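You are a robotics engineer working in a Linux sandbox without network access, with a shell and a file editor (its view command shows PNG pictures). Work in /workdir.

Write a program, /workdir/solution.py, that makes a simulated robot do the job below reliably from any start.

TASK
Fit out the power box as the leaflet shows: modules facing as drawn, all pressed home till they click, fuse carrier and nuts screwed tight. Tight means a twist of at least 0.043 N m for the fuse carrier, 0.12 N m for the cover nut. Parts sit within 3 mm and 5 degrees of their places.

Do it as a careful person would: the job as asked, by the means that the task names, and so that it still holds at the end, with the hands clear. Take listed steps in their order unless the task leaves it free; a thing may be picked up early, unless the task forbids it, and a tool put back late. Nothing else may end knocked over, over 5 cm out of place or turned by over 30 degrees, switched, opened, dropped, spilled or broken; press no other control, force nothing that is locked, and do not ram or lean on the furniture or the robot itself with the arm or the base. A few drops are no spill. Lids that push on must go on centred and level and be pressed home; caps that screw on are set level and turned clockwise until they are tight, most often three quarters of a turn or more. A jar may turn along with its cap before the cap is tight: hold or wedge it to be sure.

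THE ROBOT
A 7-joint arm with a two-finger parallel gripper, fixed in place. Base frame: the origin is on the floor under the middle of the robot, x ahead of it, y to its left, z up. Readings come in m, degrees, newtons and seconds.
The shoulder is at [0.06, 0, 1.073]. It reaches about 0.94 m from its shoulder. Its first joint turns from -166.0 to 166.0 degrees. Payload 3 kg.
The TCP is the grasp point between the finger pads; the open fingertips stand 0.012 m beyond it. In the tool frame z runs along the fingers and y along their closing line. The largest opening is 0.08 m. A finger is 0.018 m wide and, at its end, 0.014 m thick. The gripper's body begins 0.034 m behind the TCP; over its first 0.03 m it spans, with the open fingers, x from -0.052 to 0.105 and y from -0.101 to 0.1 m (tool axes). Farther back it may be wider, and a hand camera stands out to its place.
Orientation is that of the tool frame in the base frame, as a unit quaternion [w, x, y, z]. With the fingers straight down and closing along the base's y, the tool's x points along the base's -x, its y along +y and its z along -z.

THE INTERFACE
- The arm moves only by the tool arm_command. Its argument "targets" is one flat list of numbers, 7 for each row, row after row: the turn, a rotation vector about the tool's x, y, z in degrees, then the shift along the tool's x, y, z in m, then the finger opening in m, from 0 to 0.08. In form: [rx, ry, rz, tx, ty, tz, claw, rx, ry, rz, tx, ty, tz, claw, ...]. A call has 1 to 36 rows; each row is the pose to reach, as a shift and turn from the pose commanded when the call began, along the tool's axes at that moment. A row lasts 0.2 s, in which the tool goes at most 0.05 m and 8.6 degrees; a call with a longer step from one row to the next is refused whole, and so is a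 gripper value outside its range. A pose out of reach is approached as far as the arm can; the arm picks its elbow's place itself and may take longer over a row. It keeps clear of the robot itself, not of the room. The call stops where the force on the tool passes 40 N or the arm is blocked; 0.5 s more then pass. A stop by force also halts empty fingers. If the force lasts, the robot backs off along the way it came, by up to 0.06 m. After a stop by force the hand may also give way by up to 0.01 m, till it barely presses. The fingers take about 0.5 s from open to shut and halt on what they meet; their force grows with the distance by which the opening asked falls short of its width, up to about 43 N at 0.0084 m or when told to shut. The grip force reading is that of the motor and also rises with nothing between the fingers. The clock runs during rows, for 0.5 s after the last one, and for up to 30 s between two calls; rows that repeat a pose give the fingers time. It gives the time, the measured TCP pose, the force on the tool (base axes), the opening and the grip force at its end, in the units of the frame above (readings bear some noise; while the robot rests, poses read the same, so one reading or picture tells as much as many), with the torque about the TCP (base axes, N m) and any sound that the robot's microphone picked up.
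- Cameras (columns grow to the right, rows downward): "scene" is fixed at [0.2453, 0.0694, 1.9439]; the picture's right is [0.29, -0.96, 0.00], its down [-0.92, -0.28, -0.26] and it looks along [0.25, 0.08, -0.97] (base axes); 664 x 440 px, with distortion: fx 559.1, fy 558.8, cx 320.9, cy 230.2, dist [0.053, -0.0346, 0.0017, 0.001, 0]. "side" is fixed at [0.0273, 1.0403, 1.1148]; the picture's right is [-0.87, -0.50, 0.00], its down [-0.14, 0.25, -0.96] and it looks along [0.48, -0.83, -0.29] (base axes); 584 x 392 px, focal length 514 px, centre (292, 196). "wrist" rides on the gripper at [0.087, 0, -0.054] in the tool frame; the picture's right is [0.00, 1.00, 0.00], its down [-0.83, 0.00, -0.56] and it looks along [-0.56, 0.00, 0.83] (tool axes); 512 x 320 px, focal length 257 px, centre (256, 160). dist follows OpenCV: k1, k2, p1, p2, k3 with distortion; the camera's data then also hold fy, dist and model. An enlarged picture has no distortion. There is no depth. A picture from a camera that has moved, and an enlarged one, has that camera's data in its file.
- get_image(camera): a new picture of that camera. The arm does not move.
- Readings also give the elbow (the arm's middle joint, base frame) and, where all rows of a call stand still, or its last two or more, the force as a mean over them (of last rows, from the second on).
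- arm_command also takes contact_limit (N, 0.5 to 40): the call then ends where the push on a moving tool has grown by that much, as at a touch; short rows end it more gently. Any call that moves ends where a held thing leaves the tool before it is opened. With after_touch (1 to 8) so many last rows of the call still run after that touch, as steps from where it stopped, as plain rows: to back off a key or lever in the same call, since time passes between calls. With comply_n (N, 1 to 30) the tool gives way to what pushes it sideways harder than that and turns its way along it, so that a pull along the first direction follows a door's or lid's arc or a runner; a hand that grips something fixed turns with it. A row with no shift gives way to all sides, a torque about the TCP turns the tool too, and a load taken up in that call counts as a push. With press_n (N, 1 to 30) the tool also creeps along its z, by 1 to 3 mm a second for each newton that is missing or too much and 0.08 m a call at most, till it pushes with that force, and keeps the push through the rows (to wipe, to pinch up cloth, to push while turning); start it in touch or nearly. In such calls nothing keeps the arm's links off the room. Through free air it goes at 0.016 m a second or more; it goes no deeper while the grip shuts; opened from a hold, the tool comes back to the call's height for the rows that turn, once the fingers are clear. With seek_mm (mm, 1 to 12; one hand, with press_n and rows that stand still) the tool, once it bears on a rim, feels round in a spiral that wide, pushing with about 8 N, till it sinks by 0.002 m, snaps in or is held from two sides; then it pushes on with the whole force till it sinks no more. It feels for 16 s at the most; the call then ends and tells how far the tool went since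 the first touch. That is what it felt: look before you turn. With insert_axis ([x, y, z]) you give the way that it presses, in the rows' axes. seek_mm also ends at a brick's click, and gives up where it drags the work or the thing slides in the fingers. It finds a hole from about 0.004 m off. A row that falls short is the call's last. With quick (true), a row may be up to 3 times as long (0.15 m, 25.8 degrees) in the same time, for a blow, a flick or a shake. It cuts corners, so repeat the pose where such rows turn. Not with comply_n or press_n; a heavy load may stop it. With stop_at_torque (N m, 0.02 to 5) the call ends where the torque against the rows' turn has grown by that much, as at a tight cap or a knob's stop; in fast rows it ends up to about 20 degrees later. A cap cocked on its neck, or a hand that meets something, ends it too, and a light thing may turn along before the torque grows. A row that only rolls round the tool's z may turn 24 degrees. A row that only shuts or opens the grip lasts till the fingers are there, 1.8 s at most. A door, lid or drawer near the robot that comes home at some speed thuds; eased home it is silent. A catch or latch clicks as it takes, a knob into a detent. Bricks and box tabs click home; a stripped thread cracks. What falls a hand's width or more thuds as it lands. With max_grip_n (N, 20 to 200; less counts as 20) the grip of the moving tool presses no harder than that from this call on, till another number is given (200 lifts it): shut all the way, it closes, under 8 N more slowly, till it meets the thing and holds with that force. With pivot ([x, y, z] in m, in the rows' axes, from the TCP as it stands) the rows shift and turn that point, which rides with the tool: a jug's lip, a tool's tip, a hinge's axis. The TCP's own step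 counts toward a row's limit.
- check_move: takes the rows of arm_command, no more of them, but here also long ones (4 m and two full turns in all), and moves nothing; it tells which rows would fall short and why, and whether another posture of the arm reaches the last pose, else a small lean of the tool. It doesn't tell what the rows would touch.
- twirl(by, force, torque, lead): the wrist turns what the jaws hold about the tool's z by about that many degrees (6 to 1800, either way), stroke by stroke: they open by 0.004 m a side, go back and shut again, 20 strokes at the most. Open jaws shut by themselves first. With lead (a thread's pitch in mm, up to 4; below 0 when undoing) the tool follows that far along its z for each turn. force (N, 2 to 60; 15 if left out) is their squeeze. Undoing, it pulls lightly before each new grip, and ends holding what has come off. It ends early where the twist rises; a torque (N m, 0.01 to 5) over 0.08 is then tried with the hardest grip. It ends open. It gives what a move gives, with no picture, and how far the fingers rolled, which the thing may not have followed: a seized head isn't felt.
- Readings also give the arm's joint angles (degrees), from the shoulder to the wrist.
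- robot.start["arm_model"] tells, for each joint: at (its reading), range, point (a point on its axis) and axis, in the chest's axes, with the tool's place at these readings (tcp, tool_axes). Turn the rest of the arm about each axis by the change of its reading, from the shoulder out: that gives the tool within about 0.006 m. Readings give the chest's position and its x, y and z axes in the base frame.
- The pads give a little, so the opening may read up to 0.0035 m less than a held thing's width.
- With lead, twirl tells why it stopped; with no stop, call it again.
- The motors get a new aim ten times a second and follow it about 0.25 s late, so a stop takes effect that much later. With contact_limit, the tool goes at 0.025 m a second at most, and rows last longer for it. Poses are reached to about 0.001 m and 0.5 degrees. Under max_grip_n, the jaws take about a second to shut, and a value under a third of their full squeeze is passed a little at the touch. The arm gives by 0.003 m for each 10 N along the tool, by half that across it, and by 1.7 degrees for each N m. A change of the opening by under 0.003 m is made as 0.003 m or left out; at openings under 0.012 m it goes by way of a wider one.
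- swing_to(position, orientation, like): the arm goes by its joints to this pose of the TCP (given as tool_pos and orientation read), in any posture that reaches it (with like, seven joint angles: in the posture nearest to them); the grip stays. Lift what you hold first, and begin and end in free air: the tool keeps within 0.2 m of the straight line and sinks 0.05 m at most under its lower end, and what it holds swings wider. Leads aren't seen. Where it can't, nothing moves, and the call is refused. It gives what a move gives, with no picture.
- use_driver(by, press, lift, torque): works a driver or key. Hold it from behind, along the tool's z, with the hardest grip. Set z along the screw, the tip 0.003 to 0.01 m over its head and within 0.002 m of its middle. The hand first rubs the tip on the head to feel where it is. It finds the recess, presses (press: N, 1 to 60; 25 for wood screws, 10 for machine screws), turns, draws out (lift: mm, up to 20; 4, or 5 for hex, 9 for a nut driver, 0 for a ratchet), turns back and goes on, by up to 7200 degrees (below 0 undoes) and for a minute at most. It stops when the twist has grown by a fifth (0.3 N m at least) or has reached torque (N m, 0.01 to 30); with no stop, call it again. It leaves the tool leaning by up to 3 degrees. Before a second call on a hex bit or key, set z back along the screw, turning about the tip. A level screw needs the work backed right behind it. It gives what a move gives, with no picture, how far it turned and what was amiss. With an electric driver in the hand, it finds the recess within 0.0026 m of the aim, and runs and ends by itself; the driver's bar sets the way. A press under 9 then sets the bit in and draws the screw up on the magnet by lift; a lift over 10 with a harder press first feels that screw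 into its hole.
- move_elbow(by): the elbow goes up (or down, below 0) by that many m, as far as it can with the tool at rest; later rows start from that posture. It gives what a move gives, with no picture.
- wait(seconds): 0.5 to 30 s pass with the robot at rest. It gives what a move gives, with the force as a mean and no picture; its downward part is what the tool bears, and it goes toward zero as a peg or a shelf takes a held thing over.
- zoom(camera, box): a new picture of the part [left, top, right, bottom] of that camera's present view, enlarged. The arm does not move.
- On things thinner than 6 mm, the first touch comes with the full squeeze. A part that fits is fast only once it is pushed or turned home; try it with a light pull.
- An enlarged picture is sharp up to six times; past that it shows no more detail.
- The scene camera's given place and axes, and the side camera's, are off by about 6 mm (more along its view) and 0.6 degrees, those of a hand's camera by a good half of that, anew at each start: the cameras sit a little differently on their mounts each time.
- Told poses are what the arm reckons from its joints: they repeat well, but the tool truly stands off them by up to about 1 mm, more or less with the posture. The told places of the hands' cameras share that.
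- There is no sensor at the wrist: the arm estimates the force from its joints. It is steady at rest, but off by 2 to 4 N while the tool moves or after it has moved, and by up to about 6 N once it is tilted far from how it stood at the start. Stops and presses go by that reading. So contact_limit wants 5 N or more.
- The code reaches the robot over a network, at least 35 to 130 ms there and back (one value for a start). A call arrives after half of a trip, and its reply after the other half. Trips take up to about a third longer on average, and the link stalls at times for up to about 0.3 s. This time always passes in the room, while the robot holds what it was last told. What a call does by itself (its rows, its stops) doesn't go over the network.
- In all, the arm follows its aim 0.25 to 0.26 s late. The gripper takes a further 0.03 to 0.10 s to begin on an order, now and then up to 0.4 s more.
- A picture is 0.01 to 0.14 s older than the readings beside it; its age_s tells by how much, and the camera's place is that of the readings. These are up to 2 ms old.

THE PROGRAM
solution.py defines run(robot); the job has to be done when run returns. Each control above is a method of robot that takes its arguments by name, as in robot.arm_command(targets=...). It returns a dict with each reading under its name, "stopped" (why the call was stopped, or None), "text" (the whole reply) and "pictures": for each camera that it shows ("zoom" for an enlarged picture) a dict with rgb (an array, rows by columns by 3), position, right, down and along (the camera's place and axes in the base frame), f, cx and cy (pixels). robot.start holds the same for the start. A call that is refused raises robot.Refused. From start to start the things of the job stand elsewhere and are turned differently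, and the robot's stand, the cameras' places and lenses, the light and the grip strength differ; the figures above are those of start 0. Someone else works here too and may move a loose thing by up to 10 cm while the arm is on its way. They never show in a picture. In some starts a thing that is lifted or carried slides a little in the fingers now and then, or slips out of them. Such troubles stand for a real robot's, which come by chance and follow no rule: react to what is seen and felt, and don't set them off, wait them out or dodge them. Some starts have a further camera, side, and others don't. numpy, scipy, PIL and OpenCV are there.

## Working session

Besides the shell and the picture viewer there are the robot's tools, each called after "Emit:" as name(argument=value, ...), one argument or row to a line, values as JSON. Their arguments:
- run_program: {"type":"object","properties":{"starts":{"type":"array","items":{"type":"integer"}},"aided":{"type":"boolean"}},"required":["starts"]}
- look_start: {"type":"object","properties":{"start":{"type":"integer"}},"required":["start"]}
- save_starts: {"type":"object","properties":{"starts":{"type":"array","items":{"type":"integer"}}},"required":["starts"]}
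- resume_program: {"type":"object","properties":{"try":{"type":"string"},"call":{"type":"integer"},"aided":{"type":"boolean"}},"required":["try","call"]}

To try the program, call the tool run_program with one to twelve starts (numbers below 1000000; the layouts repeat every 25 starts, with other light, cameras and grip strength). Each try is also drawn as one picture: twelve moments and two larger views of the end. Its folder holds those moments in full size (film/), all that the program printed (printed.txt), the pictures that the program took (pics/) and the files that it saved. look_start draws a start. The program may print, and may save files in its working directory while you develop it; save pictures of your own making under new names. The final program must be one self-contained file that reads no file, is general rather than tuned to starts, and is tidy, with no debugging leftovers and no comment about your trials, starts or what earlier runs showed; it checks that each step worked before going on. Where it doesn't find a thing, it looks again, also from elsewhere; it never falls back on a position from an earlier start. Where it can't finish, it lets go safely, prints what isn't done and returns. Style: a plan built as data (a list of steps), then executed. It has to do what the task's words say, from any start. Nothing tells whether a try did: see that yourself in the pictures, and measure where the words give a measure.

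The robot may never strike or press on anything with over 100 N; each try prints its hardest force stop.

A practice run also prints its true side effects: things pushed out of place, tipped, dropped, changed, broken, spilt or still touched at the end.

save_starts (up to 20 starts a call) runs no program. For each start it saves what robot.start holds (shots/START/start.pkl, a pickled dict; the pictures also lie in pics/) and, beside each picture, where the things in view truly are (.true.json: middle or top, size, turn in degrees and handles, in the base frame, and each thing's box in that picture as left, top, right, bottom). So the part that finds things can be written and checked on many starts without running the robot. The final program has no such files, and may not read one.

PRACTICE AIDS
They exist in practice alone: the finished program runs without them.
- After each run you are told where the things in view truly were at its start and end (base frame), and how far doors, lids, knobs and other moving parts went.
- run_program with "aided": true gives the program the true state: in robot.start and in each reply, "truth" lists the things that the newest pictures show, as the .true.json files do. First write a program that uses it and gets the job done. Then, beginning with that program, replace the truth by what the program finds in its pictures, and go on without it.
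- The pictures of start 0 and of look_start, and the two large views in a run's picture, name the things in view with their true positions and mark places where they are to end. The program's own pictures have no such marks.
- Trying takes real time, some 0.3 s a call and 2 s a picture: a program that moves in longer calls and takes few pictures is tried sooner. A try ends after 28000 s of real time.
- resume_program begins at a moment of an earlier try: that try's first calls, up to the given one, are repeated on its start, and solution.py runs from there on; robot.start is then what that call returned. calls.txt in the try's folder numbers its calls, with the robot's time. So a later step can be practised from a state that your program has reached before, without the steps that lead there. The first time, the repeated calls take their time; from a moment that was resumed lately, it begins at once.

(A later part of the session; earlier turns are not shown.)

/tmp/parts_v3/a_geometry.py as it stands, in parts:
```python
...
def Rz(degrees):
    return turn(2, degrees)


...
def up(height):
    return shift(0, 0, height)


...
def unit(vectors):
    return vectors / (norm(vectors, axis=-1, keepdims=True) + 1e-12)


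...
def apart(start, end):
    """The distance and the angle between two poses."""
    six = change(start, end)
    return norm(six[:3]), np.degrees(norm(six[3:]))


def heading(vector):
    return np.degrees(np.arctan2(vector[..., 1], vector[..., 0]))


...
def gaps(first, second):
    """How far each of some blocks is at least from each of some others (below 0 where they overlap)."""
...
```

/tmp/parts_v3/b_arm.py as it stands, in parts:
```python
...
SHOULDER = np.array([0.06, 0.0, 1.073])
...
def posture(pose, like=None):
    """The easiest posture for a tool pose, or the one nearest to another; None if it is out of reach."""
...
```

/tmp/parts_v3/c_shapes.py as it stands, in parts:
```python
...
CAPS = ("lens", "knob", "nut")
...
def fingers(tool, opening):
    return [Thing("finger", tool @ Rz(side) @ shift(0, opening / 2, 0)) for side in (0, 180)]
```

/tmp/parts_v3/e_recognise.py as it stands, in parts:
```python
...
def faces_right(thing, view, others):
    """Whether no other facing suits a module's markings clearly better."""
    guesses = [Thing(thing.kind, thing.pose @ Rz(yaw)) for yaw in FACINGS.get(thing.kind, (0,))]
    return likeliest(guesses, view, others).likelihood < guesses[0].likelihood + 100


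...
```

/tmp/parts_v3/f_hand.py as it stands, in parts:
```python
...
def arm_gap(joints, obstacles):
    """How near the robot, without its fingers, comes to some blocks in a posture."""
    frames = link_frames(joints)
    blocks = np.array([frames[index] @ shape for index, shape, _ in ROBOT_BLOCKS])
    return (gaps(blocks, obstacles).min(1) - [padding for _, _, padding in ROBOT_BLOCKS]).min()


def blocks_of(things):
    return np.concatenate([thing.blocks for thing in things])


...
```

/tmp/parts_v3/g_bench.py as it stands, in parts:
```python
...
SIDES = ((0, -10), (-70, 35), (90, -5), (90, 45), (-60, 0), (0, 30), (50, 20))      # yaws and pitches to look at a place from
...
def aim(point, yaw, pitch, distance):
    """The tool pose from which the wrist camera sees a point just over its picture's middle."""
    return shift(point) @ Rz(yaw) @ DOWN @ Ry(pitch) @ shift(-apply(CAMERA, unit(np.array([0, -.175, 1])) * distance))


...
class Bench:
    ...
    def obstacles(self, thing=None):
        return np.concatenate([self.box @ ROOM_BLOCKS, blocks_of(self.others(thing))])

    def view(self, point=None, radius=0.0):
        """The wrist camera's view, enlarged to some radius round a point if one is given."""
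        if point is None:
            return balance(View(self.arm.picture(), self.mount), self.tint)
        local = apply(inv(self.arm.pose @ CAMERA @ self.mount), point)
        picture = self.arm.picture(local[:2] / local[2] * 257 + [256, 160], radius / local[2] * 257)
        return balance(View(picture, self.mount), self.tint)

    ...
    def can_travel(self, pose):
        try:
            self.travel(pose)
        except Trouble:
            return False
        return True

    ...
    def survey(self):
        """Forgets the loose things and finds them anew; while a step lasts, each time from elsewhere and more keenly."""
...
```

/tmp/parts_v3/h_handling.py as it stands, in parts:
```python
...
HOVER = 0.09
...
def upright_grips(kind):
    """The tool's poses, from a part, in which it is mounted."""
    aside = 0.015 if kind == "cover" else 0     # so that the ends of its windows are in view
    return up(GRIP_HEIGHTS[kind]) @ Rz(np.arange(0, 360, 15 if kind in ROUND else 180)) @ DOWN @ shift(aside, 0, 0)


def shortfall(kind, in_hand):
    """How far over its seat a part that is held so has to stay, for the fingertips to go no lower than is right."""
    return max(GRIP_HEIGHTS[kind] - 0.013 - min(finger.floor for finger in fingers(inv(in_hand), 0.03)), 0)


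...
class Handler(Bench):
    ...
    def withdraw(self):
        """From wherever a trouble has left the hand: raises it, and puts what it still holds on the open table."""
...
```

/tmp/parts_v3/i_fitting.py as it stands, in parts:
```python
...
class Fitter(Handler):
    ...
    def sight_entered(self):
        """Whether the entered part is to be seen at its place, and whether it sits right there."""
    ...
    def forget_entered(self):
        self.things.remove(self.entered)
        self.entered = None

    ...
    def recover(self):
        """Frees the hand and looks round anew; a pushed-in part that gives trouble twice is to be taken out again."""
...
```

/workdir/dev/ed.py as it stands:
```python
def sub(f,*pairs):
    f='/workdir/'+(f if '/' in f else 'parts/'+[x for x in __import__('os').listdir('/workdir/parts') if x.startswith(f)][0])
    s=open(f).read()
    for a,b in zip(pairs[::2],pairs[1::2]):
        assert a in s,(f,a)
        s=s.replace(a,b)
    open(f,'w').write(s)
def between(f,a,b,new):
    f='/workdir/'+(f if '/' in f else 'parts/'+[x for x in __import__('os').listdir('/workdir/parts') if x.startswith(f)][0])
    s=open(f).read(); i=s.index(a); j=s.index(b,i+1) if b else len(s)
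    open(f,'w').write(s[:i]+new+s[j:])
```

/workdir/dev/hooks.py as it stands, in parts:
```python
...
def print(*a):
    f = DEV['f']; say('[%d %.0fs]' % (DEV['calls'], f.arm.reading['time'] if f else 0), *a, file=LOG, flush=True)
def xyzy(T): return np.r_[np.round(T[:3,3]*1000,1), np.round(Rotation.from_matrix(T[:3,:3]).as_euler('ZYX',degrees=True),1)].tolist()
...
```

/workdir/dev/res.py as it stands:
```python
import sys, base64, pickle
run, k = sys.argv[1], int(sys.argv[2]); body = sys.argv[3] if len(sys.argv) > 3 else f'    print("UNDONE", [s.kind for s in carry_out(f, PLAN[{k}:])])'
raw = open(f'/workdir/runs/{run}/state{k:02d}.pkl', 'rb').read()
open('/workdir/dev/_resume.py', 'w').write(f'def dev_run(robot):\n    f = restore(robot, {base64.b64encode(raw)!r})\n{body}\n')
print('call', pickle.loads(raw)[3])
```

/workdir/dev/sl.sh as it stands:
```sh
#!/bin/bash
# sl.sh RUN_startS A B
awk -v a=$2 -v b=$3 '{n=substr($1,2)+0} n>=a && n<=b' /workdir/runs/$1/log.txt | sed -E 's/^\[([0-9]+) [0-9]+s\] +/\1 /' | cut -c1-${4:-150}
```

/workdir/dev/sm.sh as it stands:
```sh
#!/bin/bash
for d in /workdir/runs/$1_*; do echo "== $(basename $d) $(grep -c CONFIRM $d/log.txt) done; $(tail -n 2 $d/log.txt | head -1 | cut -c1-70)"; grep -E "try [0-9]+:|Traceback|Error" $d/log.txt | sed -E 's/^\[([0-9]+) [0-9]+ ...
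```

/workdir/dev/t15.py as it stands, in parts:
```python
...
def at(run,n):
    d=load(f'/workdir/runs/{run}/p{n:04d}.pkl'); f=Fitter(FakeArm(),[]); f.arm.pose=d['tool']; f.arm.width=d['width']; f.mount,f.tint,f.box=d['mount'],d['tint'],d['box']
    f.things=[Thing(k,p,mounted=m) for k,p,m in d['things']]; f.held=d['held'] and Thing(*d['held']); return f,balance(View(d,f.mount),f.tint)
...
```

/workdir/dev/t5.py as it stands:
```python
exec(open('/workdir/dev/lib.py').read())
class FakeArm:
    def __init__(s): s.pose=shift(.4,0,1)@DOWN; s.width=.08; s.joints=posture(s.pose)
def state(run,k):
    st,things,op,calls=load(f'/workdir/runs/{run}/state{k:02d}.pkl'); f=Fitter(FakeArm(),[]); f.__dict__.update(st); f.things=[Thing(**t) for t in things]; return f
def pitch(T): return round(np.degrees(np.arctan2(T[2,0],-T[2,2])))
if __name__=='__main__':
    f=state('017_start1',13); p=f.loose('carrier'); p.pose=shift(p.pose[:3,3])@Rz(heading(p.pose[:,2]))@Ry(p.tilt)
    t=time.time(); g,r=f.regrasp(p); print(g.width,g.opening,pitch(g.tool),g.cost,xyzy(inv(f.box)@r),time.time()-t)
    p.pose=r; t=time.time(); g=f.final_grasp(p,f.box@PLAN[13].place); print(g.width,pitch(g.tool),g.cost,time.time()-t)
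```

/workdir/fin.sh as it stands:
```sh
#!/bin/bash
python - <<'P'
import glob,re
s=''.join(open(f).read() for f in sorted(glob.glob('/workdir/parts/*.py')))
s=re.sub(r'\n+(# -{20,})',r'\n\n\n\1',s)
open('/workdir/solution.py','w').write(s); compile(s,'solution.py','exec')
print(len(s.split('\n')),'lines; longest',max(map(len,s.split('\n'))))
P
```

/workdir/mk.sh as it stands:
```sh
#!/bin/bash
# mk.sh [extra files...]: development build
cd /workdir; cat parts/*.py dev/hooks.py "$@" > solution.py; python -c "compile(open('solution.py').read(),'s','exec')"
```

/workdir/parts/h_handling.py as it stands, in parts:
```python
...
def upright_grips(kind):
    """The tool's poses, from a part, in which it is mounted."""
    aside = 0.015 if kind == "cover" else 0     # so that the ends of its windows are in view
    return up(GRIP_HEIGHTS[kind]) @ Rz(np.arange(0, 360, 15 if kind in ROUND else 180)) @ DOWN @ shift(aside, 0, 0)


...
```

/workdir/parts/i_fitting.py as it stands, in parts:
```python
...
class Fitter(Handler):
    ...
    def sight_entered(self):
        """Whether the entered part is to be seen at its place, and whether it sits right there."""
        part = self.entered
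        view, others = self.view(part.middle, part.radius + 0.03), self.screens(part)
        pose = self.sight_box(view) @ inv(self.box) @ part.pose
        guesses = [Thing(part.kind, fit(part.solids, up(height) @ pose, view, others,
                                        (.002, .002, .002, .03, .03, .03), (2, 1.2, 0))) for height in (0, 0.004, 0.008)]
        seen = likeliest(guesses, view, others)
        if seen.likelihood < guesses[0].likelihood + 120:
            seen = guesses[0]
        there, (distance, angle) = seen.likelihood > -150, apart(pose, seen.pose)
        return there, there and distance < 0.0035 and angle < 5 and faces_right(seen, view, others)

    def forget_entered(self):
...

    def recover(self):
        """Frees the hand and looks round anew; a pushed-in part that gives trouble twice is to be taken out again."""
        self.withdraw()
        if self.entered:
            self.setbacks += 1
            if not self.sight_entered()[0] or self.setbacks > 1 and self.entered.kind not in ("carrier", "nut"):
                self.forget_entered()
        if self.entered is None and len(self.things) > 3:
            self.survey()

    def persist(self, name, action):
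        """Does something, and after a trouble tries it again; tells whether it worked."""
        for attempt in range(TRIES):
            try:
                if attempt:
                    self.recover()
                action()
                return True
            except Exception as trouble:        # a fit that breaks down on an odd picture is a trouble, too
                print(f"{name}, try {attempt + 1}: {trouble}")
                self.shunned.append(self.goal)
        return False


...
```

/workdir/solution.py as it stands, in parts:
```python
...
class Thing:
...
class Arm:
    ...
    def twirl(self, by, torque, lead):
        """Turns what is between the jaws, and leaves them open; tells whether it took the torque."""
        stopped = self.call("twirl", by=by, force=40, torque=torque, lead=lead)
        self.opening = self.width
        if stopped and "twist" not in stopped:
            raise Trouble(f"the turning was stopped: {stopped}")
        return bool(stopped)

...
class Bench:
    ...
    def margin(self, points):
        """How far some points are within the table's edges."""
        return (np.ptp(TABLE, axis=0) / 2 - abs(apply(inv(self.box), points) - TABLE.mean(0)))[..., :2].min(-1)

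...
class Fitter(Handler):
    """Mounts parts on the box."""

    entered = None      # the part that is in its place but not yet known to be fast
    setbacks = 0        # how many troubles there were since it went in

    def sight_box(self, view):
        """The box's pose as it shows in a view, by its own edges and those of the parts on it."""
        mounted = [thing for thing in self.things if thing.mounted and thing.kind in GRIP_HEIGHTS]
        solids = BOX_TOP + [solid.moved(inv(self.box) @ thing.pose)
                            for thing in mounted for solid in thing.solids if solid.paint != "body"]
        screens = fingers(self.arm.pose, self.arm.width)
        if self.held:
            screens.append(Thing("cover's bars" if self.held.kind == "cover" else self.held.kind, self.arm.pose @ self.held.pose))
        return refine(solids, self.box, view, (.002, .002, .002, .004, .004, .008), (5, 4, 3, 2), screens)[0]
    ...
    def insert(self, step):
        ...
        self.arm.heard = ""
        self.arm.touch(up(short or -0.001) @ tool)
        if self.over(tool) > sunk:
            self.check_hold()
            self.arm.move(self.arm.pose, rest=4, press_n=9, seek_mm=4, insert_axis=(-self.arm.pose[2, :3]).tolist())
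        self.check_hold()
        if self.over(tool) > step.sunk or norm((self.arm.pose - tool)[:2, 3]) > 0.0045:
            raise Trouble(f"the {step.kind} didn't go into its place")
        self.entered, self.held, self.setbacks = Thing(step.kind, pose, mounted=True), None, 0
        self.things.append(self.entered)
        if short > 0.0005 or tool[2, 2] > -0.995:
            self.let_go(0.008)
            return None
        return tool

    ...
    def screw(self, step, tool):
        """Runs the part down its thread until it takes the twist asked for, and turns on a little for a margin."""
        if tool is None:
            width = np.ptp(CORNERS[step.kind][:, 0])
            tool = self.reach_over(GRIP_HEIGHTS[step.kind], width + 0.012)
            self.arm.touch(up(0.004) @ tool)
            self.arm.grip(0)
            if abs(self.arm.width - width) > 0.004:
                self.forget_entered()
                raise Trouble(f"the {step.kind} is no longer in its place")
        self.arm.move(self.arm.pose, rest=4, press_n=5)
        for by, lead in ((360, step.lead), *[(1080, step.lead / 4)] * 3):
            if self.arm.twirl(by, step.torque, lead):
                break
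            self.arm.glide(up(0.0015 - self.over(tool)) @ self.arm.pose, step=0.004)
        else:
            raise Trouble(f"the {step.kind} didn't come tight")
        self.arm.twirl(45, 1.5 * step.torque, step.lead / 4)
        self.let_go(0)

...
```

```bash
cd /workdir && python - <<'E'
exec(open('dev/ed.py').read())
sub('i_','''        there, (distance, angle) = seen.likelihood > -150, apart(pose, seen.pose)
        return there, there and distance < 0.0035 and angle < 5 and faces_right(seen, view, others)
''','''        off, ray = (seen.pose - pose)[:3, 3], unit(part.middle - view.eye)      # a view tells little along its line of sight
        near = norm(np.cross(off, ray)) < 0.0025 and abs(off @ ray) < 0.006 and apart(pose, seen.pose)[1] < 5
        there = seen.likelihood > -150
        return there, there and near and faces_right(seen, view, others)
''')
between('i_','    def recover(self):','    def persist','''    def recover(self):
        """Frees the hand and looks anew; a part that gives trouble twice is taken out again, unless it is fast on another."""
        self.withdraw()
        if part := self.entered:
            self.setbacks += 1
            fast = part.kind in ("carrier", "nut") or part.kind in CAPS and self.arm.clicked
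            if not self.sight_entered()[0] or self.setbacks > 1 and not fast:
                self.forget_entered()
            elif part.kind != "cover":
                self.can_travel(aim(part.middle, heading(part.middle - SHOULDER) + SIDES[self.setbacks % 7][0], 0, 0.17))
        if self.entered is None and len(self.things) > 3:
            self.survey()

''')
E
dev/sl.sh 048_start122 540 700 150 | grep -v "box seen" | head -70
```

```text
540 in hand [0.1, 0.1, 14.2, -0.1, 0.4, -180.0] moved [ 0.  -0.1  0.6] [-0.1  0.1  0. ] gain 121
542 touch short by 13.3 [-1.8 -2.5  1.7]
543 press 15  [ 0.2 -0.4 -7.9] [-2.7  4.5 14.6]
544 > arm_command  | snap
544 press 22  [ 0.1  0.1 -4.7] [-4.4  6.  20.5]
546 ease [-4.4  6.  20.5] [-2.5  2.1  7.9] 0.0
549 CONFIRM data 6216 (np.True_, np.True_) [-0.1  0.2 -0.1] [ 0.   0.2 -0. ]
549 STEP 13 carrier real 1221
551 saw carrier 742 [116.5, -97.7, -37.0, 104.0, 90.0, 142.3] 
553 touch short by 29.5 [1.2 0.8 0.8]
553 carrier, try 1: the hand met something on its way down to the carrier
553 WITHDRAW None 0.0299 [123.9, -103.9, 1.9, 141.8, -45.3, -179.9]
557 saw cover 33799 [373.6, 57.4, -45.0, -161.1, 0.0, -0.0] 
557 saw rack 37792 [335.9, -187.8, -17.0, 170.1, -0.0, -0.0] 
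558 saw nut 1084 [424.8, -202.9, -17.0, 135.0, -0.0, -0.0] 
559 saw nut 1088 [380.6, -195.7, -17.0, 134.9, -0.0, -0.0] 
560 saw lens 768 [291.8, -180.0, -17.0, 134.9, 0.0, 0.0] 
561 saw knob 874 [247.5, -172.4, -17.0, 134.7, -0.0, 0.0] 
562 saw carrier 956 [116.4, -98.7, -37.0, -25.0, 90.0, 13.0] 
566 SURVEY () missing []
566 STEP 13 carrier real 1248
569 saw carrier 706 [116.6, -97.8, -37.0, 57.4, 90.0, 95.6] 
571 touch short by 30.2 [-2.4  2.4  2.1]
571 carrier, try 2: the hand met something on its way down to the carrier
571 WITHDRAW None 0.0293 [124.3, -103.6, 2.6, 141.9, -44.8, -179.5]
575 saw cover 33735 [373.8, 57.5, -45.0, -161.3, 0.0, -0.0] 
575 saw rack 38577 [336.2, -188.0, -17.0, 170.3, 0.0, -0.0] 
576 saw nut 1153 [425.0, -203.2, -17.0, 134.9, -0.0, -0.0] 
577 saw nut 1074 [380.6, -195.5, -17.0, 134.8, -0.0, 0.0] 
578 saw lens 757 [292.0, -180.2, -17.0, 134.9, 0.0, 0.0] 
579 saw knob 919 [247.6, -172.7, -17.0, 134.8, -0.0, 0.0] 
580 saw carrier 925 [116.5, -98.8, -37.0, -18.1, 90.0, 19.4] 
583 saw carrier 59 [134.7, 2.5, -23.0, 134.8, -0.0, -0.0] REJECTED
584 saw carrier 250 [121.9, -9.9, -37.0, 70.4, 90.0, -109.4] REJECTED
585 saw carrier 12 [113.9, 76.0, -23.0, 134.9, -0.0, -0.0] REJECTED
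586 saw knob 109 [105.7, -72.8, -33.3, 91.0, 90.0, 94.4] REJECTED
588 SURVEY () missing []
588 STEP 13 carrier real 1283
590 saw carrier 760 [116.1, -97.8, -37.0, -28.9, 89.9, 9.3] 
592 touch short by 0.2 [2.2 0.  0. ]
594 picked carrier width 14.6 of 16.0 pitch -15 cost 1.9
599 in hand [-8.5, -0.1, 6.9, -0.1, -74.8, 180.0] moved [ 1.5 -0.1 -0.4] [-0.   0.2 -0. ] gain 33
601 in hand [-8.6, -0.1, 6.5, -0.1, -74.9, -180.0] moved [ 0.4  0.  -0.1] [-0.  -0.1 -0. ] gain 27
603 touch short by 0.7 [ 1.6 -1.  -1.1]
603 ease [ 1.6 -1.  -1.1] [ 1.6 -1.  -1.1] 0.0
609 touch short by -0.1 [-0.7  1.6 -1.4]
611 press 5  [ 0.  -0.1  0. ] [-3.4  7.5  4.8]
612 twirl (360, 0.043, 2.0) sank 1.7 360.0 False
614 twirl (1080, 0.043, 0.5) sank 1.4 346.0 True
615 twirl (45, 0.0645, 0.5) sank 0.0 15.0 True
615 ease [1.1 0.5 0.8] [1.1 0.5 0.8] 0.0
617 CONFIRM carrier 171 (np.True_, np.True_) [0.1 0.3 0.2] [-0. -0.  0.]
617 STEP 14 lens real 1430
619 hollowness lens 0
619 saw lens 645 [291.9, -179.8, -17.0, 134.9, -0.0, -0.0] 
621 saw lens 731 [291.9, -179.3, -17.0, 134.9, -0.0, -0.0] 
623 touch short by 0.2 [-1.9 -0.6 -0.5]
625 picked lens width 12.8 of 13.5 pitch -0 cost 1.1
627 in hand [0.4, 0.3, 14.7, 30.0, -0.5, -179.9] moved [-0.9  0.1  0. ] [-0.1 -0.3 -0. ] gain 27
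629 in hand [0.3, 0.2, 14.7, 30.0, -0.5, -179.8] moved [ 0.1 -0.  -0. ] [-0.1  0.  -0. ] gain 25
632 in hand [0.6, 0.7, 14.7, 30.0, -0.4, -179.8] moved [-0.5  0.2 -0. ] [-0.   0.1 -0. ] gain 27
634 touch short by 1.9 [-0.6 -0.8 -0.4]
635 press 15  [ 0.1 -0.1 -0.5] [-2.8  4.7 15.9]
636 > arm_command  | snap
636 press 22  [ 0.2  0.2 -1.1] [-3.6  6.1 20.8]
638 ease [-3.6  6.1 20.8] [-2.3  4.8  9.9] 0.0
641 CONFIRM lens 961 (np.True_, np.True_) [1.1 1.2 2.9] [-0.1  0.3  0.2]
641 STEP 15 knob real 1475
643 hollowness knob 0
643 saw knob 855 [247.4, -172.0, -17.0, 135.0, -0.0, -0.0] 
```

```bash
cd /workdir && dev/sl.sh 048_start122 664 735 170 | grep -v "box seen" | grep -vE "saw (nut|rack)" | head -24; grep -h "cover" runs/04[238]_*/log.txt | grep -E "try [0-9]" | cut -c1-120; cat runs/04[4]_*/printed.txt runs/050*/printed.txt | sed -E 's/^[a-z ]+, try [0-9]+: //; s/stopped in row [0-9]+: //' | cut -c1-60 | sort | uniq -c | sort -rn | head -20
```

```text
665 touch short by 8.7 [ 0.  -1.4 -1.3]
666 press 9 SEEK [-0.6  1.2 -6.1] [ 1.5 -2.3 -1.4]
667 > arm_command  | snap
667 press 15  [ 0.4 -0.5 -1.3] [-2.2  3.2 13.5]
669 ease [-2.2  3.2 13.5] [-1.3  1.6  8.6] 0.1
672 CONFIRM knob 594 (np.True_, np.True_) [-1.  -0.9  2.3] [-0.   0.1 -0. ]
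672 STEP 16 cover real 1532
674 saw cover 16387 [373.7, 57.7, -45.0, -161.0, -0.0, -0.0] 
676 touch short by -0.1 [-0.4  1.4  1.6]
678 picked cover width 11.5 of 12.0 pitch -0 cost 0.2
678 cover, try 1: the cover can't reach its place as it is held
678 WITHDRAW cover 0.0115 [387.9, 62.2, 69.9, 18.7, 0.2, -180.0]
680 in hand [-15.6, 0.1, 25.4, 179.8, 0.1, -179.9] moved [ 0.5  0.  -0. ] [-0.1  0.   0.1] gain 311
685 touch short by 4.8 [-0.3  0.4  5. ]
685 ease [-0.3  0.4  5. ] [-0.3  0.4  5. ] 0.0
687 set down [-375.0, 75.0, -45.0, -151.6, 0.0, -0.0] pitch -0
716 saw cover 33303 [-376.2, 73.9, -45.0, -151.6, 0.0, -0.0] 
716 SURVEY () missing []
716 STEP 16 cover real 1608
718 saw cover 20745 [-376.0, 74.5, -45.0, -151.6, 0.0, 0.0] 
720 touch short by 0.1 [ 0.2 -3.5  1.2]
722 picked cover width 11.5 of 12.0 pitch 0 cost 0.3
725 in hand [15.9, 0.1, 25.3, -0.1, 0.3, 180.0] moved [-1.5  0.2  0.1] [ 0.1  0.2 -0.1] gain 408
727 in hand [16.2, 0.1, 25.0, -0.1, 0.3, 179.9] moved [-0.3  0.  -0.3] [0.1 0.1 0.1] gain 420
[586 985s] cover, try 1: the cover can't reach its place as it is held
[678 1110s] cover, try 1: the cover can't reach its place as it is held
     23 the hand was stopped: the held thing left the tool; the comm
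     20 The power box is fitted out.
     11 the views of the box don't agree
      9 the fuse is not to be found
      9 the blank is not to be found
      6 the hand met something on its way down to the knob
      3 the knob doesn't sit in its place
      2 the jaws missed the charger
      1 the knob is not to be found
      1 the jaws missed the switch
      1 the jaws missed the socket
      1 the jaws missed the dimmer
      1 the hand was stopped: the force on the tool passed its limit
      1 the hand met something on its way down to the fuse
      1 the hand met something on its way down to the blank
      1 the cover can't reach its place as it is held
      1 Not done: socket, switch, socket, switch, dimmer, fuse, blan
      1 Not done: knob, cover, nut, nut
      1 Not done: fuse, blank, main switch, lamp, charger, charger, 
      1 Not done: blank, main switch, lamp, charger, charger, data, 
```

```bash
cd /workdir && cat > dev/t35.py <<'E'
exec(open('/workdir/dev/t15.py').read().split("if __name__=='__main__':\n  out")[0])
f,v=at('048_start122',680); print(xyzy(f.box), xyzy(f.held.pose))
ideal=inv(upright_grips('cover')[0])
for name,h in (('held',f.held.pose),('ideal',ideal)):
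  for yaw in (0,180):
    tool=up(shortfall('cover',h)+.001)@f.box@Rz(yaw)@inv(h)
    j=posture(tool); a=None if j is None else posture(up(HOVER)@tool,j); o=f.obstacles()
    print(name,yaw,j,a,j is not None and arm_gap(j,o),a is not None and arm_gap(a,o),gaps(blocks_of(fingers(tool,.02)),o[1:]).min())
E
OMP_NUM_THREADS=1 python dev/t35.py; grep -l "cover can't" runs/04[238]_*/log.txt
```

```text
[313.6, -383.5, 785.4, -134.9, 0.0, -0.0] [-16.0, 0.0, 25.4, 179.7, -0.1, -179.9]
held 0 [-38.733  16.363 -13.812 144.882  11.264  19.618  72.5  ] [-39.183   1.665 -15.255 145.502   0.624  32.952  80.18 ] 0.031947347613107205 0.11867513771130495 0.00043917026120090033
held 180 [ -59.601   16.422    0.998  143.962   -0.54    19.591 -103.   ] [ -59.447    2.467    0.954  144.38     0.11    33.125 -103.45 ] 0.028640261097185597 0.11849768059894754 0.0004392384483386906
ideal 0 [-37.329  16.476 -15.147 144.843  12.712  19.682  71.   ] [-37.571   1.664 -17.006 145.518   0.896  32.905  79.55 ] 0.031999999978796684 0.11849999819500856 0.0015999658983159824
ideal 180 [ -59.208   16.395    0.762  143.967   -0.642   19.652 -103.   ] [ -59.119    2.445    0.775  144.378   -0.062   33.188 -103.42 ] 0.028873612105997284 0.11849999813984458 0.0016000341013284944
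runs/043_start97/log.txt
runs/048_start122/log.txt
```

```bash
cd /workdir && python - <<'E'
exec(open('dev/ed.py').read())
sub('h_','aside = 0.015 if kind == "cover" else 0     #','aside = 0.0135 if kind == "cover" else 0     #')
E
OMP_NUM_THREADS=1 python dev/t35.py | cut -c1-12,130-; python dev/res.py 048_start119 14 '    old = Fitter.sight_entered; n = {}
    def se(self):
        r = old(self); k = self.entered.kind; n[k] = n.get(k, 0) + 1
        return (r[0], r[1] and n[k] > {"knob": 6, "lens": 4, "nut": 2}.get(k, 0))
    Fitter.sight_entered = se
    print("UNDONE", [s.kind for s in carry_out(f, PLAN[14:])])'; ./mk.sh dev/_resume.py
```

```text
[313.6, -383
held 0 [-38.47347613107205 0.11867513771130495 0.00043917026120090033
held 180 [ --103.45 ] 0.028640261097185597 0.11849768059894754 0.0004392384483386906
ideal 0 [-3799999997879657 0.11849999819713056 0.0024999999793106145
ideal 180 [  -103.24 ] 0.030097666440970883 0.11849999813984494 0.002499999979310573
call 553
```

Emit:
resume_program(
  try="048_start119",
  call=553,
)

```text
start 119: the program ran to its end; ended at 1630 s after 159 calls; force stops 0; side effects: none; picture: runs/051_start119/film.png
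truly, at the start (base frame, m): cover plate middle [0.62, -0.306, 0.753], turned 179.0 degrees; socket module middle [0.597, 0.46, 0.756], turned 101.0 degrees; switch module middle [0.486, 0.375, 0.75], turned 83.0 degrees; socket module middle [0.354, 0.322, 0.756], turned -48.0 degrees; switch module middle [0.534, 0.16, 0.75], turned 33.0 degrees; dimmer module middle [0.458, 0.216, 0.76], turned -66.0 degrees; fuse module middle [0.689, 0.346, 0.751], turned 9.0 degrees; blank module middle [0.373, -0.092, 0.75], turned -80.0 degrees; main switch module middle [0.414, 0.48, 0.75], turned -177.0 degrees; lamp module middle [0.348, 0.112, 0.751], turned 22.0 degrees; charger module middle [0.345, 0.468, 0.75], turned -136.0 degrees; charger module middle [0.342, -0.029, 0.75], turned -118.0 degrees; data module middle [0.587, 0.258, 0.75], turned -37.0 degrees; data module middle [0.605, 0.108, 0.75], turned -173.0 degrees; dimmer knob middle [0.367, -0.169, 0.776], turned 174.0 degrees; lamp lens middle [0.362, -0.213, 0.774], turned 174.0 degrees
truly, at the end (base frame, m): cover plate middle [0.493, -0.001, 0.798], turned -90.0 degrees; socket module middle [0.532, 0.0, 0.781], turned -90.0 degrees; switch module middle [0.533, -0.035, 0.783], turned -90.0 degrees; socket module middle [0.532, 0.069, 0.781], turned -90.0 degrees; switch module middle [0.533, 0.034, 0.783], turned -90.0 degrees; dimmer module middle [0.532, -0.069, 0.786], turned -90.0 degrees; fuse module middle [0.454, 0.08, 0.781], turned 90.0 degrees; blank module middle [0.455, 0.057, 0.781], turned 90.0 degrees; main switch module middle [0.455, 0.034, 0.783], turned -90.0 degrees; lamp module middle [0.454, 0.011, 0.784], turned -90.0 degrees; charger module middle [0.455, -0.035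, 0.781], turned -90.0 degrees; charger module middle [0.455, -0.012, 0.781], turned -90.0 degrees; data module middle [0.455, -0.081, 0.781], turned -90.0 degrees; data module middle [0.455, -0.058, 0.781], turned -90.0 degrees; dimmer knob middle [0.532, -0.069, 0.805], turned 158.0 degrees; lamp lens middle [0.454, 0.011, 0.804], turned 144.0 degrees
```

```bash
cd /workdir && grep -E "CONFIRM|try|twirl|UNDONE|in hand|rror" runs/051_start119/log.txt | cut -c1-140
```

```text
[565 1080s]    in hand [0.3, 0.2, 14.3, -60.0, -0.8, 180.0] moved [-0.3  0.3  0. ] [ 0.  -0.8 -0. ] gain 26
[567 1084s]    in hand [0.1, 0.1, 14.3, -60.0, -1.0, 180.0] moved [ 0.  -0.2  0. ] [-0.  -0.2 -0. ] gain 22
[570 1086s]    in hand [0.2, 0.1, 14.3, -60.0, -1.1, 180.0] moved [-0.   0.1  0. ] [ 0.  -0.1 -0. ] gain 17
[578 1096s]   CONFIRM lens 951 (np.True_, np.True_) [ 0.8 -1.   2.6] [0.1 0.1 0.1]
[578 1096s] lens, try 1: the lens doesn't sit in its place
[580 1097s]   CONFIRM lens 962 (np.True_, np.True_) [ 0.8 -1.   2.8] [0.2 0.1 0.1]
[583 1103s]   CONFIRM lens 941 (np.True_, np.True_) [-0.3  0.7  3.7] [-0.1  0.1 -0. ]
[583 1103s] lens, try 2: the lens doesn't sit in its place
[585 1104s]   CONFIRM lens 946 (np.True_, np.True_) [-0.3  0.6  3.5] [-0.1  0.1 -0.1]
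[588 1110s]   CONFIRM lens 934 (np.True_, np.True_) [0.4 0.  0.4] [-0.3 -0.2  0.1]
[600 1130s]    in hand [-0.0, 0.4, 15.2, -75.0, -1.1, 180.0] moved [ 0.1  0.1 -0. ] [ 0.1 -1.  -0. ] gain 42
[602 1134s]    in hand [-0.0, 0.2, 15.2, -75.0, -1.0, -179.9] moved [-0.2 -0.1 -0. ] [-0.1  0.1 -0. ] gain 39
[605 1135s]    in hand [0.1, 0.1, 15.2, -75.0, -1.1, -179.9] moved [-0.2  0.1  0. ] [-0.  -0.1 -0. ] gain 40
[615 1149s]   CONFIRM knob 519 (np.True_, np.True_) [ 0.6 -0.7  2.3] [0.  0.1 0. ]
[615 1149s] knob, try 1: the knob doesn't sit in its place
[617 1150s]   CONFIRM knob 571 (np.True_, np.True_) [ 0.5 -0.8  2.3] [-0.   0.1  0.1]
[620 1156s]   CONFIRM knob 557 (np.True_, np.True_) [0.1 0.8 2.8] [0.2 0.  0.1]
[620 1156s] knob, try 2: the knob doesn't sit in its place
[622 1157s]   CONFIRM knob 560 (np.True_, np.True_) [0.  0.9 2.8] [ 0.3 -0.   0.1]
[625 1163s]   CONFIRM knob 526 (np.True_, np.True_) [ 0.3 -0.5  2.5] [ 0.1  0.1 -0. ]
[625 1163s] knob, try 3: the knob doesn't sit in its place
[627 1164s]   CONFIRM knob 538 (np.True_, np.True_) [ 0.2 -0.5  2.4] [0.1 0.1 0. ]
[629 1165s]   CONFIRM knob 543 (np.True_, np.True_) [ 0.2 -0.5  2.4] [ 0.1  0.1 -0. ]
[638 1182s]    in hand [-14.1, -0.3, 25.6, 179.9, 0.5, 179.9] moved [-0.5  0.3  0. ] [-0.1  0.1  0. ] gain 260
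[640 1186s]    in hand [-14.5, -0.3, 25.6, 180.0, 0.5, 180.0] moved [-0.4  0.1 -0. ] [-0.   0.   0.1] gain 308
[645 1193s]   CONFIRM cover 34468 (np.True_, np.True_) [-0.5 -0.4 -0.7] [0.1 0.  0.1]
[655 1216s]    in hand [-0.3, -0.4, 18.1, -90.3, 0.3, 179.8] moved [-0.6 -0.3 -0. ] [0.1 0.4 0. ] gain 43
[657 1220s]    in hand [-0.1, -0.1, 18.1, -90.2, 0.4, 179.6] moved [0.3 0.2 0. ] [0.2 0.1 0. ] gain 36
[660 1222s]    in hand [-0.2, -0.7, 18.1, -90.2, 0.3, 179.5] moved [-0.6 -0.1  0. ] [ 0.1 -0.1  0. ] gain 40
[663 1223s]    in hand [-0.0, -0.6, 18.1, -90.2, 0.3, 179.4] moved [0.1 0.2 0. ] [ 0.1 -0.   0. ] gain 40
[667 1255s]    twirl (360, 0.12, 0.8) sank 1.0 360.0 False
[669 1320s]    twirl (1080, 0.12, 0.2) sank 1.4 1030.0 False
[671 1388s]    twirl (1080, 0.12, 0.2) sank 1.7 762.0 True
[672 1400s]    twirl (45, 0.18, 0.2) sank 0.0 1.0 True
[674 1401s]   CONFIRM nut 1616 (np.True_, np.True_) [ 1.  -0.7  2.4] [ 0.2  0.4 -0. ]
[674 1401s] nut, try 1: the nut doesn't sit in its place
[676 1403s]   CONFIRM nut 1681 (np.True_, np.True_) [ 0.8 -0.6  2.2] [ 0.1  0.3 -0. ]
[683 1426s]    twirl (360, 0.12, 0.8) sank 0.0 0.0 True
[684 1440s]    twirl (45, 0.18, 0.2) sank 0.2 45.0 False
[686 1442s]   CONFIRM nut 1720 (np.True_, np.True_) [-1.  -0.2  2.7] [-0.1  0.2  0. ]
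[696 1459s]    in hand [-0.3, -0.1, 18.6, 120.3, 0.6, -179.9] moved [-0.4  0.4 -0. ] [ 0.1  0.3 -0. ] gain 40
[698 1463s]    in hand [0.1, -0.3, 18.6, 120.3, 0.9, -179.9] moved [ 0.4 -0.2  0. ] [ 0.   0.3 -0. ] gain 42
[701 1465s]    in hand [-0.3, 0.3, 18.6, 120.3, 0.7, -180.0] moved [-0.7  0.   0. ] [ 0.1 -0.1 -0. ] gain 41
[705 1488s]    twirl (360, 0.12, 0.8) sank 1.0 360.0 False
[707 1550s]    twirl (1080, 0.12, 0.2) sank 2.0 970.0 False
[709 1617s]    twirl (1080, 0.12, 0.2) sank 2.3 826.0 True
[710 1629s]    twirl (45, 0.18, 0.2) sank 0.1 10.0 True
[712 1630s]   CONFIRM nut 1740 (np.True_, np.True_) [ 0.8 -0.7  2.4] [ 0.5 -0.2 -0.1]
[712 1630s] UNDONE []
```

```bash
cd /workdir && dev/sl.sh 051_start119 671 686 330; cat runs/04[238]_*/log.txt | grep "twirl (45" | sed -E 's/.*twirl \(45, ([0-9.]+).*sank ([-0-9.]+) /\1 /' | sort | awk '{k=$1" "$3; n[k]++; s[k]+=$2; if($2>m[k])m[k]=$2} END{for(k in n) print k,n[k],s[k]/n[k],m[k]}'; cat runs/04[238]_*/log.txt | grep -o "| .*" | sort | uniq -c
```

```text
671 twirl (1080, 0.12, 0.2) sank 1.7 762.0 True
672 twirl (45, 0.18, 0.2) sank 0.0 1.0 True
672 ease [ 3.7 -1.3  1.4] [ 3.7 -1.3  1.4] 0.0
674 box seen [-0.2, 0.1, -0.0, -0.0, -0.0, -0.0]
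674 CONFIRM nut 1616 (np.True_, np.True_) [ 1.  -0.7  2.4] [ 0.2  0.4 -0. ]
674 nut, try 1: the nut doesn't sit in its place
674 WITHDRAW None 0.026 [-107.9, 0.1, 115.2, -29.6, 1.0, 179.9]
676 box seen [-0.3, 0.2, -0.1, -0.0, -0.0, -0.0]
676 CONFIRM nut 1681 (np.True_, np.True_) [ 0.8 -0.6  2.2] [ 0.1  0.3 -0. ]
677 STEP 17 nut real 1791
680 touch short by 0.1 [ 2.7  0.3 -2.1]
682 press 5  [0. 0. 0.] [1.3 0.7 3.1]
683 twirl (360, 0.12, 0.8) sank 0.0 0.0 True
684 twirl (45, 0.18, 0.2) sank 0.2 45.0 False
684 ease [-0.7 -0.1  0.2] [-0.7 -0.1  0.2] 0.0
686 box seen [0.3, 0.0, 0.2, 0.0, -0.0, -0.1]
686 CONFIRM nut 1720 (np.True_, np.True_) [-1.  -0.2  2.7] [-0.1  0.2  0. ]
686 STEP 18 nut real 1849
0.18 True 70 5.8 29.0
0.0645 True 35 2.91429 15.0
    529 | snap
      3 | thud
```

```bash
cd /workdir && python - <<'E'
exec(open('dev/ed.py').read())
sub('i_','''    setbacks = 0        # how many troubles there were since it went in
''','''    setbacks = 0        # how many troubles there were since it went in
    tight = False       # whether it has taken its twist
''',
'''        self.entered, self.held, self.setbacks = Thing(step.kind, pose, mounted=True), None, 0
''','''        self.entered, self.held, self.setbacks, self.tight = Thing(step.kind, pose, mounted=True), None, 0, False
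''',
'''and turns on a little for a margin."""
        if tool is None:''','''and turns on a little for a margin."""
        if self.tight:
            return
        if tool is None:''',
'''        self.arm.twirl(45, 1.5 * step.torque, step.lead / 4)
''','''        self.tight = True
        self.arm.twirl(45, 1.5 * step.torque, step.lead / 4)
''',
'''    entered = None      # the part that is in its place but not yet known to be fast''',
'''    entered = None      # the part that is in its place but not yet checked''')
E
./fin.sh; cp solution.py /tmp/final_v4.py; rm -rf /tmp/parts_v4; cp -r parts /tmp/parts_v4; sed -n '/^class Fitter/,/def sight_box/p;/def screw/,/def persist/p' solution.py
```

```text
1762 lines; longest 130
class Fitter(Handler):
    """Mounts parts on the box."""

    entered = None      # the part that is in its place but not yet checked
    setbacks = 0        # how many troubles there were since it went in
    tight = False       # whether it has taken its twist

    def sight_box(self, view):
    def screw(self, step, tool):
        """Runs the part down its thread until it takes the twist asked for, and turns on a little for a margin."""
        if self.tight:
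            return
        if tool is None:
            width = np.ptp(CORNERS[step.kind][:, 0])
            tool = self.reach_over(GRIP_HEIGHTS[step.kind], width + 0.012)
            self.arm.touch(up(0.004) @ tool)
            self.arm.grip(0)
            if abs(self.arm.width - width) > 0.004:
                self.forget_entered()
                raise Trouble(f"the {step.kind} is no longer in its place")
        self.arm.move(self.arm.pose, rest=4, press_n=5)
        for by, lead in ((360, step.lead), *[(1080, step.lead / 4)] * 3):
            if self.arm.twirl(by, step.torque, lead):
                break
            self.arm.glide(up(0.0015 - self.over(tool)) @ self.arm.pose, step=0.004)
        else:
            raise Trouble(f"the {step.kind} didn't come tight")
        self.tight = True
        self.arm.twirl(45, 1.5 * step.torque, step.lead / 4)
        self.let_go(0)

    def lay(self, step, tool):
        if tool is not None:
            self.let_go(0.008)

    def sight_entered(self):
        """Whether the entered part is to be seen at its place, and whether it sits right there."""
        part = self.entered
        view, others = self.view(part.middle, part.radius + 0.03), self.screens(part)
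        pose = self.sight_box(view) @ inv(self.box) @ part.pose
        guesses = [Thing(part.kind, fit(part.solids, up(height) @ pose, view, others,
                                        (.002, .002, .002, .03, .03, .03), (2, 1.2, 0))) for height in (0, 0.004, 0.008)]
        seen = likeliest(guesses, view, others)
        if seen.likelihood < guesses[0].likelihood + 120:
            seen = guesses[0]
        off, ray = (seen.pose - pose)[:3, 3], unit(part.middle - view.eye)      # a view tells little along its line of sight
        near = norm(np.cross(off, ray)) < 0.0025 and abs(off @ ray) < 0.006 and apart(pose, seen.pose)[1] < 5
        there = seen.likelihood > -150
        return there, there and near and faces_right(seen, view, others)

    def forget_entered(self):
        self.things.remove(self.entered)
        self.entered = None

    def fit_part(self, step):
        """One try at a step, from where an earlier one left it."""
        tool = None
        if self.entered is None:
            self.fetch(step.kind, self.box @ step.place)
            tool = self.insert(step)
        getattr(self, step.finish)(step, tool)
        if not self.sight_entered()[1]:
            raise Trouble(f"the {step.kind} doesn't sit in its place")
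        self.entered = None
        self.wanted.remove(step.kind)
        self.shunned, self.surveys = [], 0

    def recover(self):
        """Frees the hand and looks anew; a part that gives trouble twice is taken out again, unless it is fast on another."""
        self.withdraw()
        if part := self.entered:
            self.setbacks += 1
            fast = part.kind in ("carrier", "nut") or part.kind in CAPS and self.arm.clicked
            if not self.sight_entered()[0] or self.setbacks > 1 and not fast:
                self.forget_entered()
            elif part.kind != "cover":
                self.can_travel(aim(part.middle, heading(part.middle - SHOULDER) + SIDES[self.setbacks % 7][0], 0, 0.17))
        if self.entered is None and len(self.things) > 3:
            self.survey()

    def persist(self, name, action):
```

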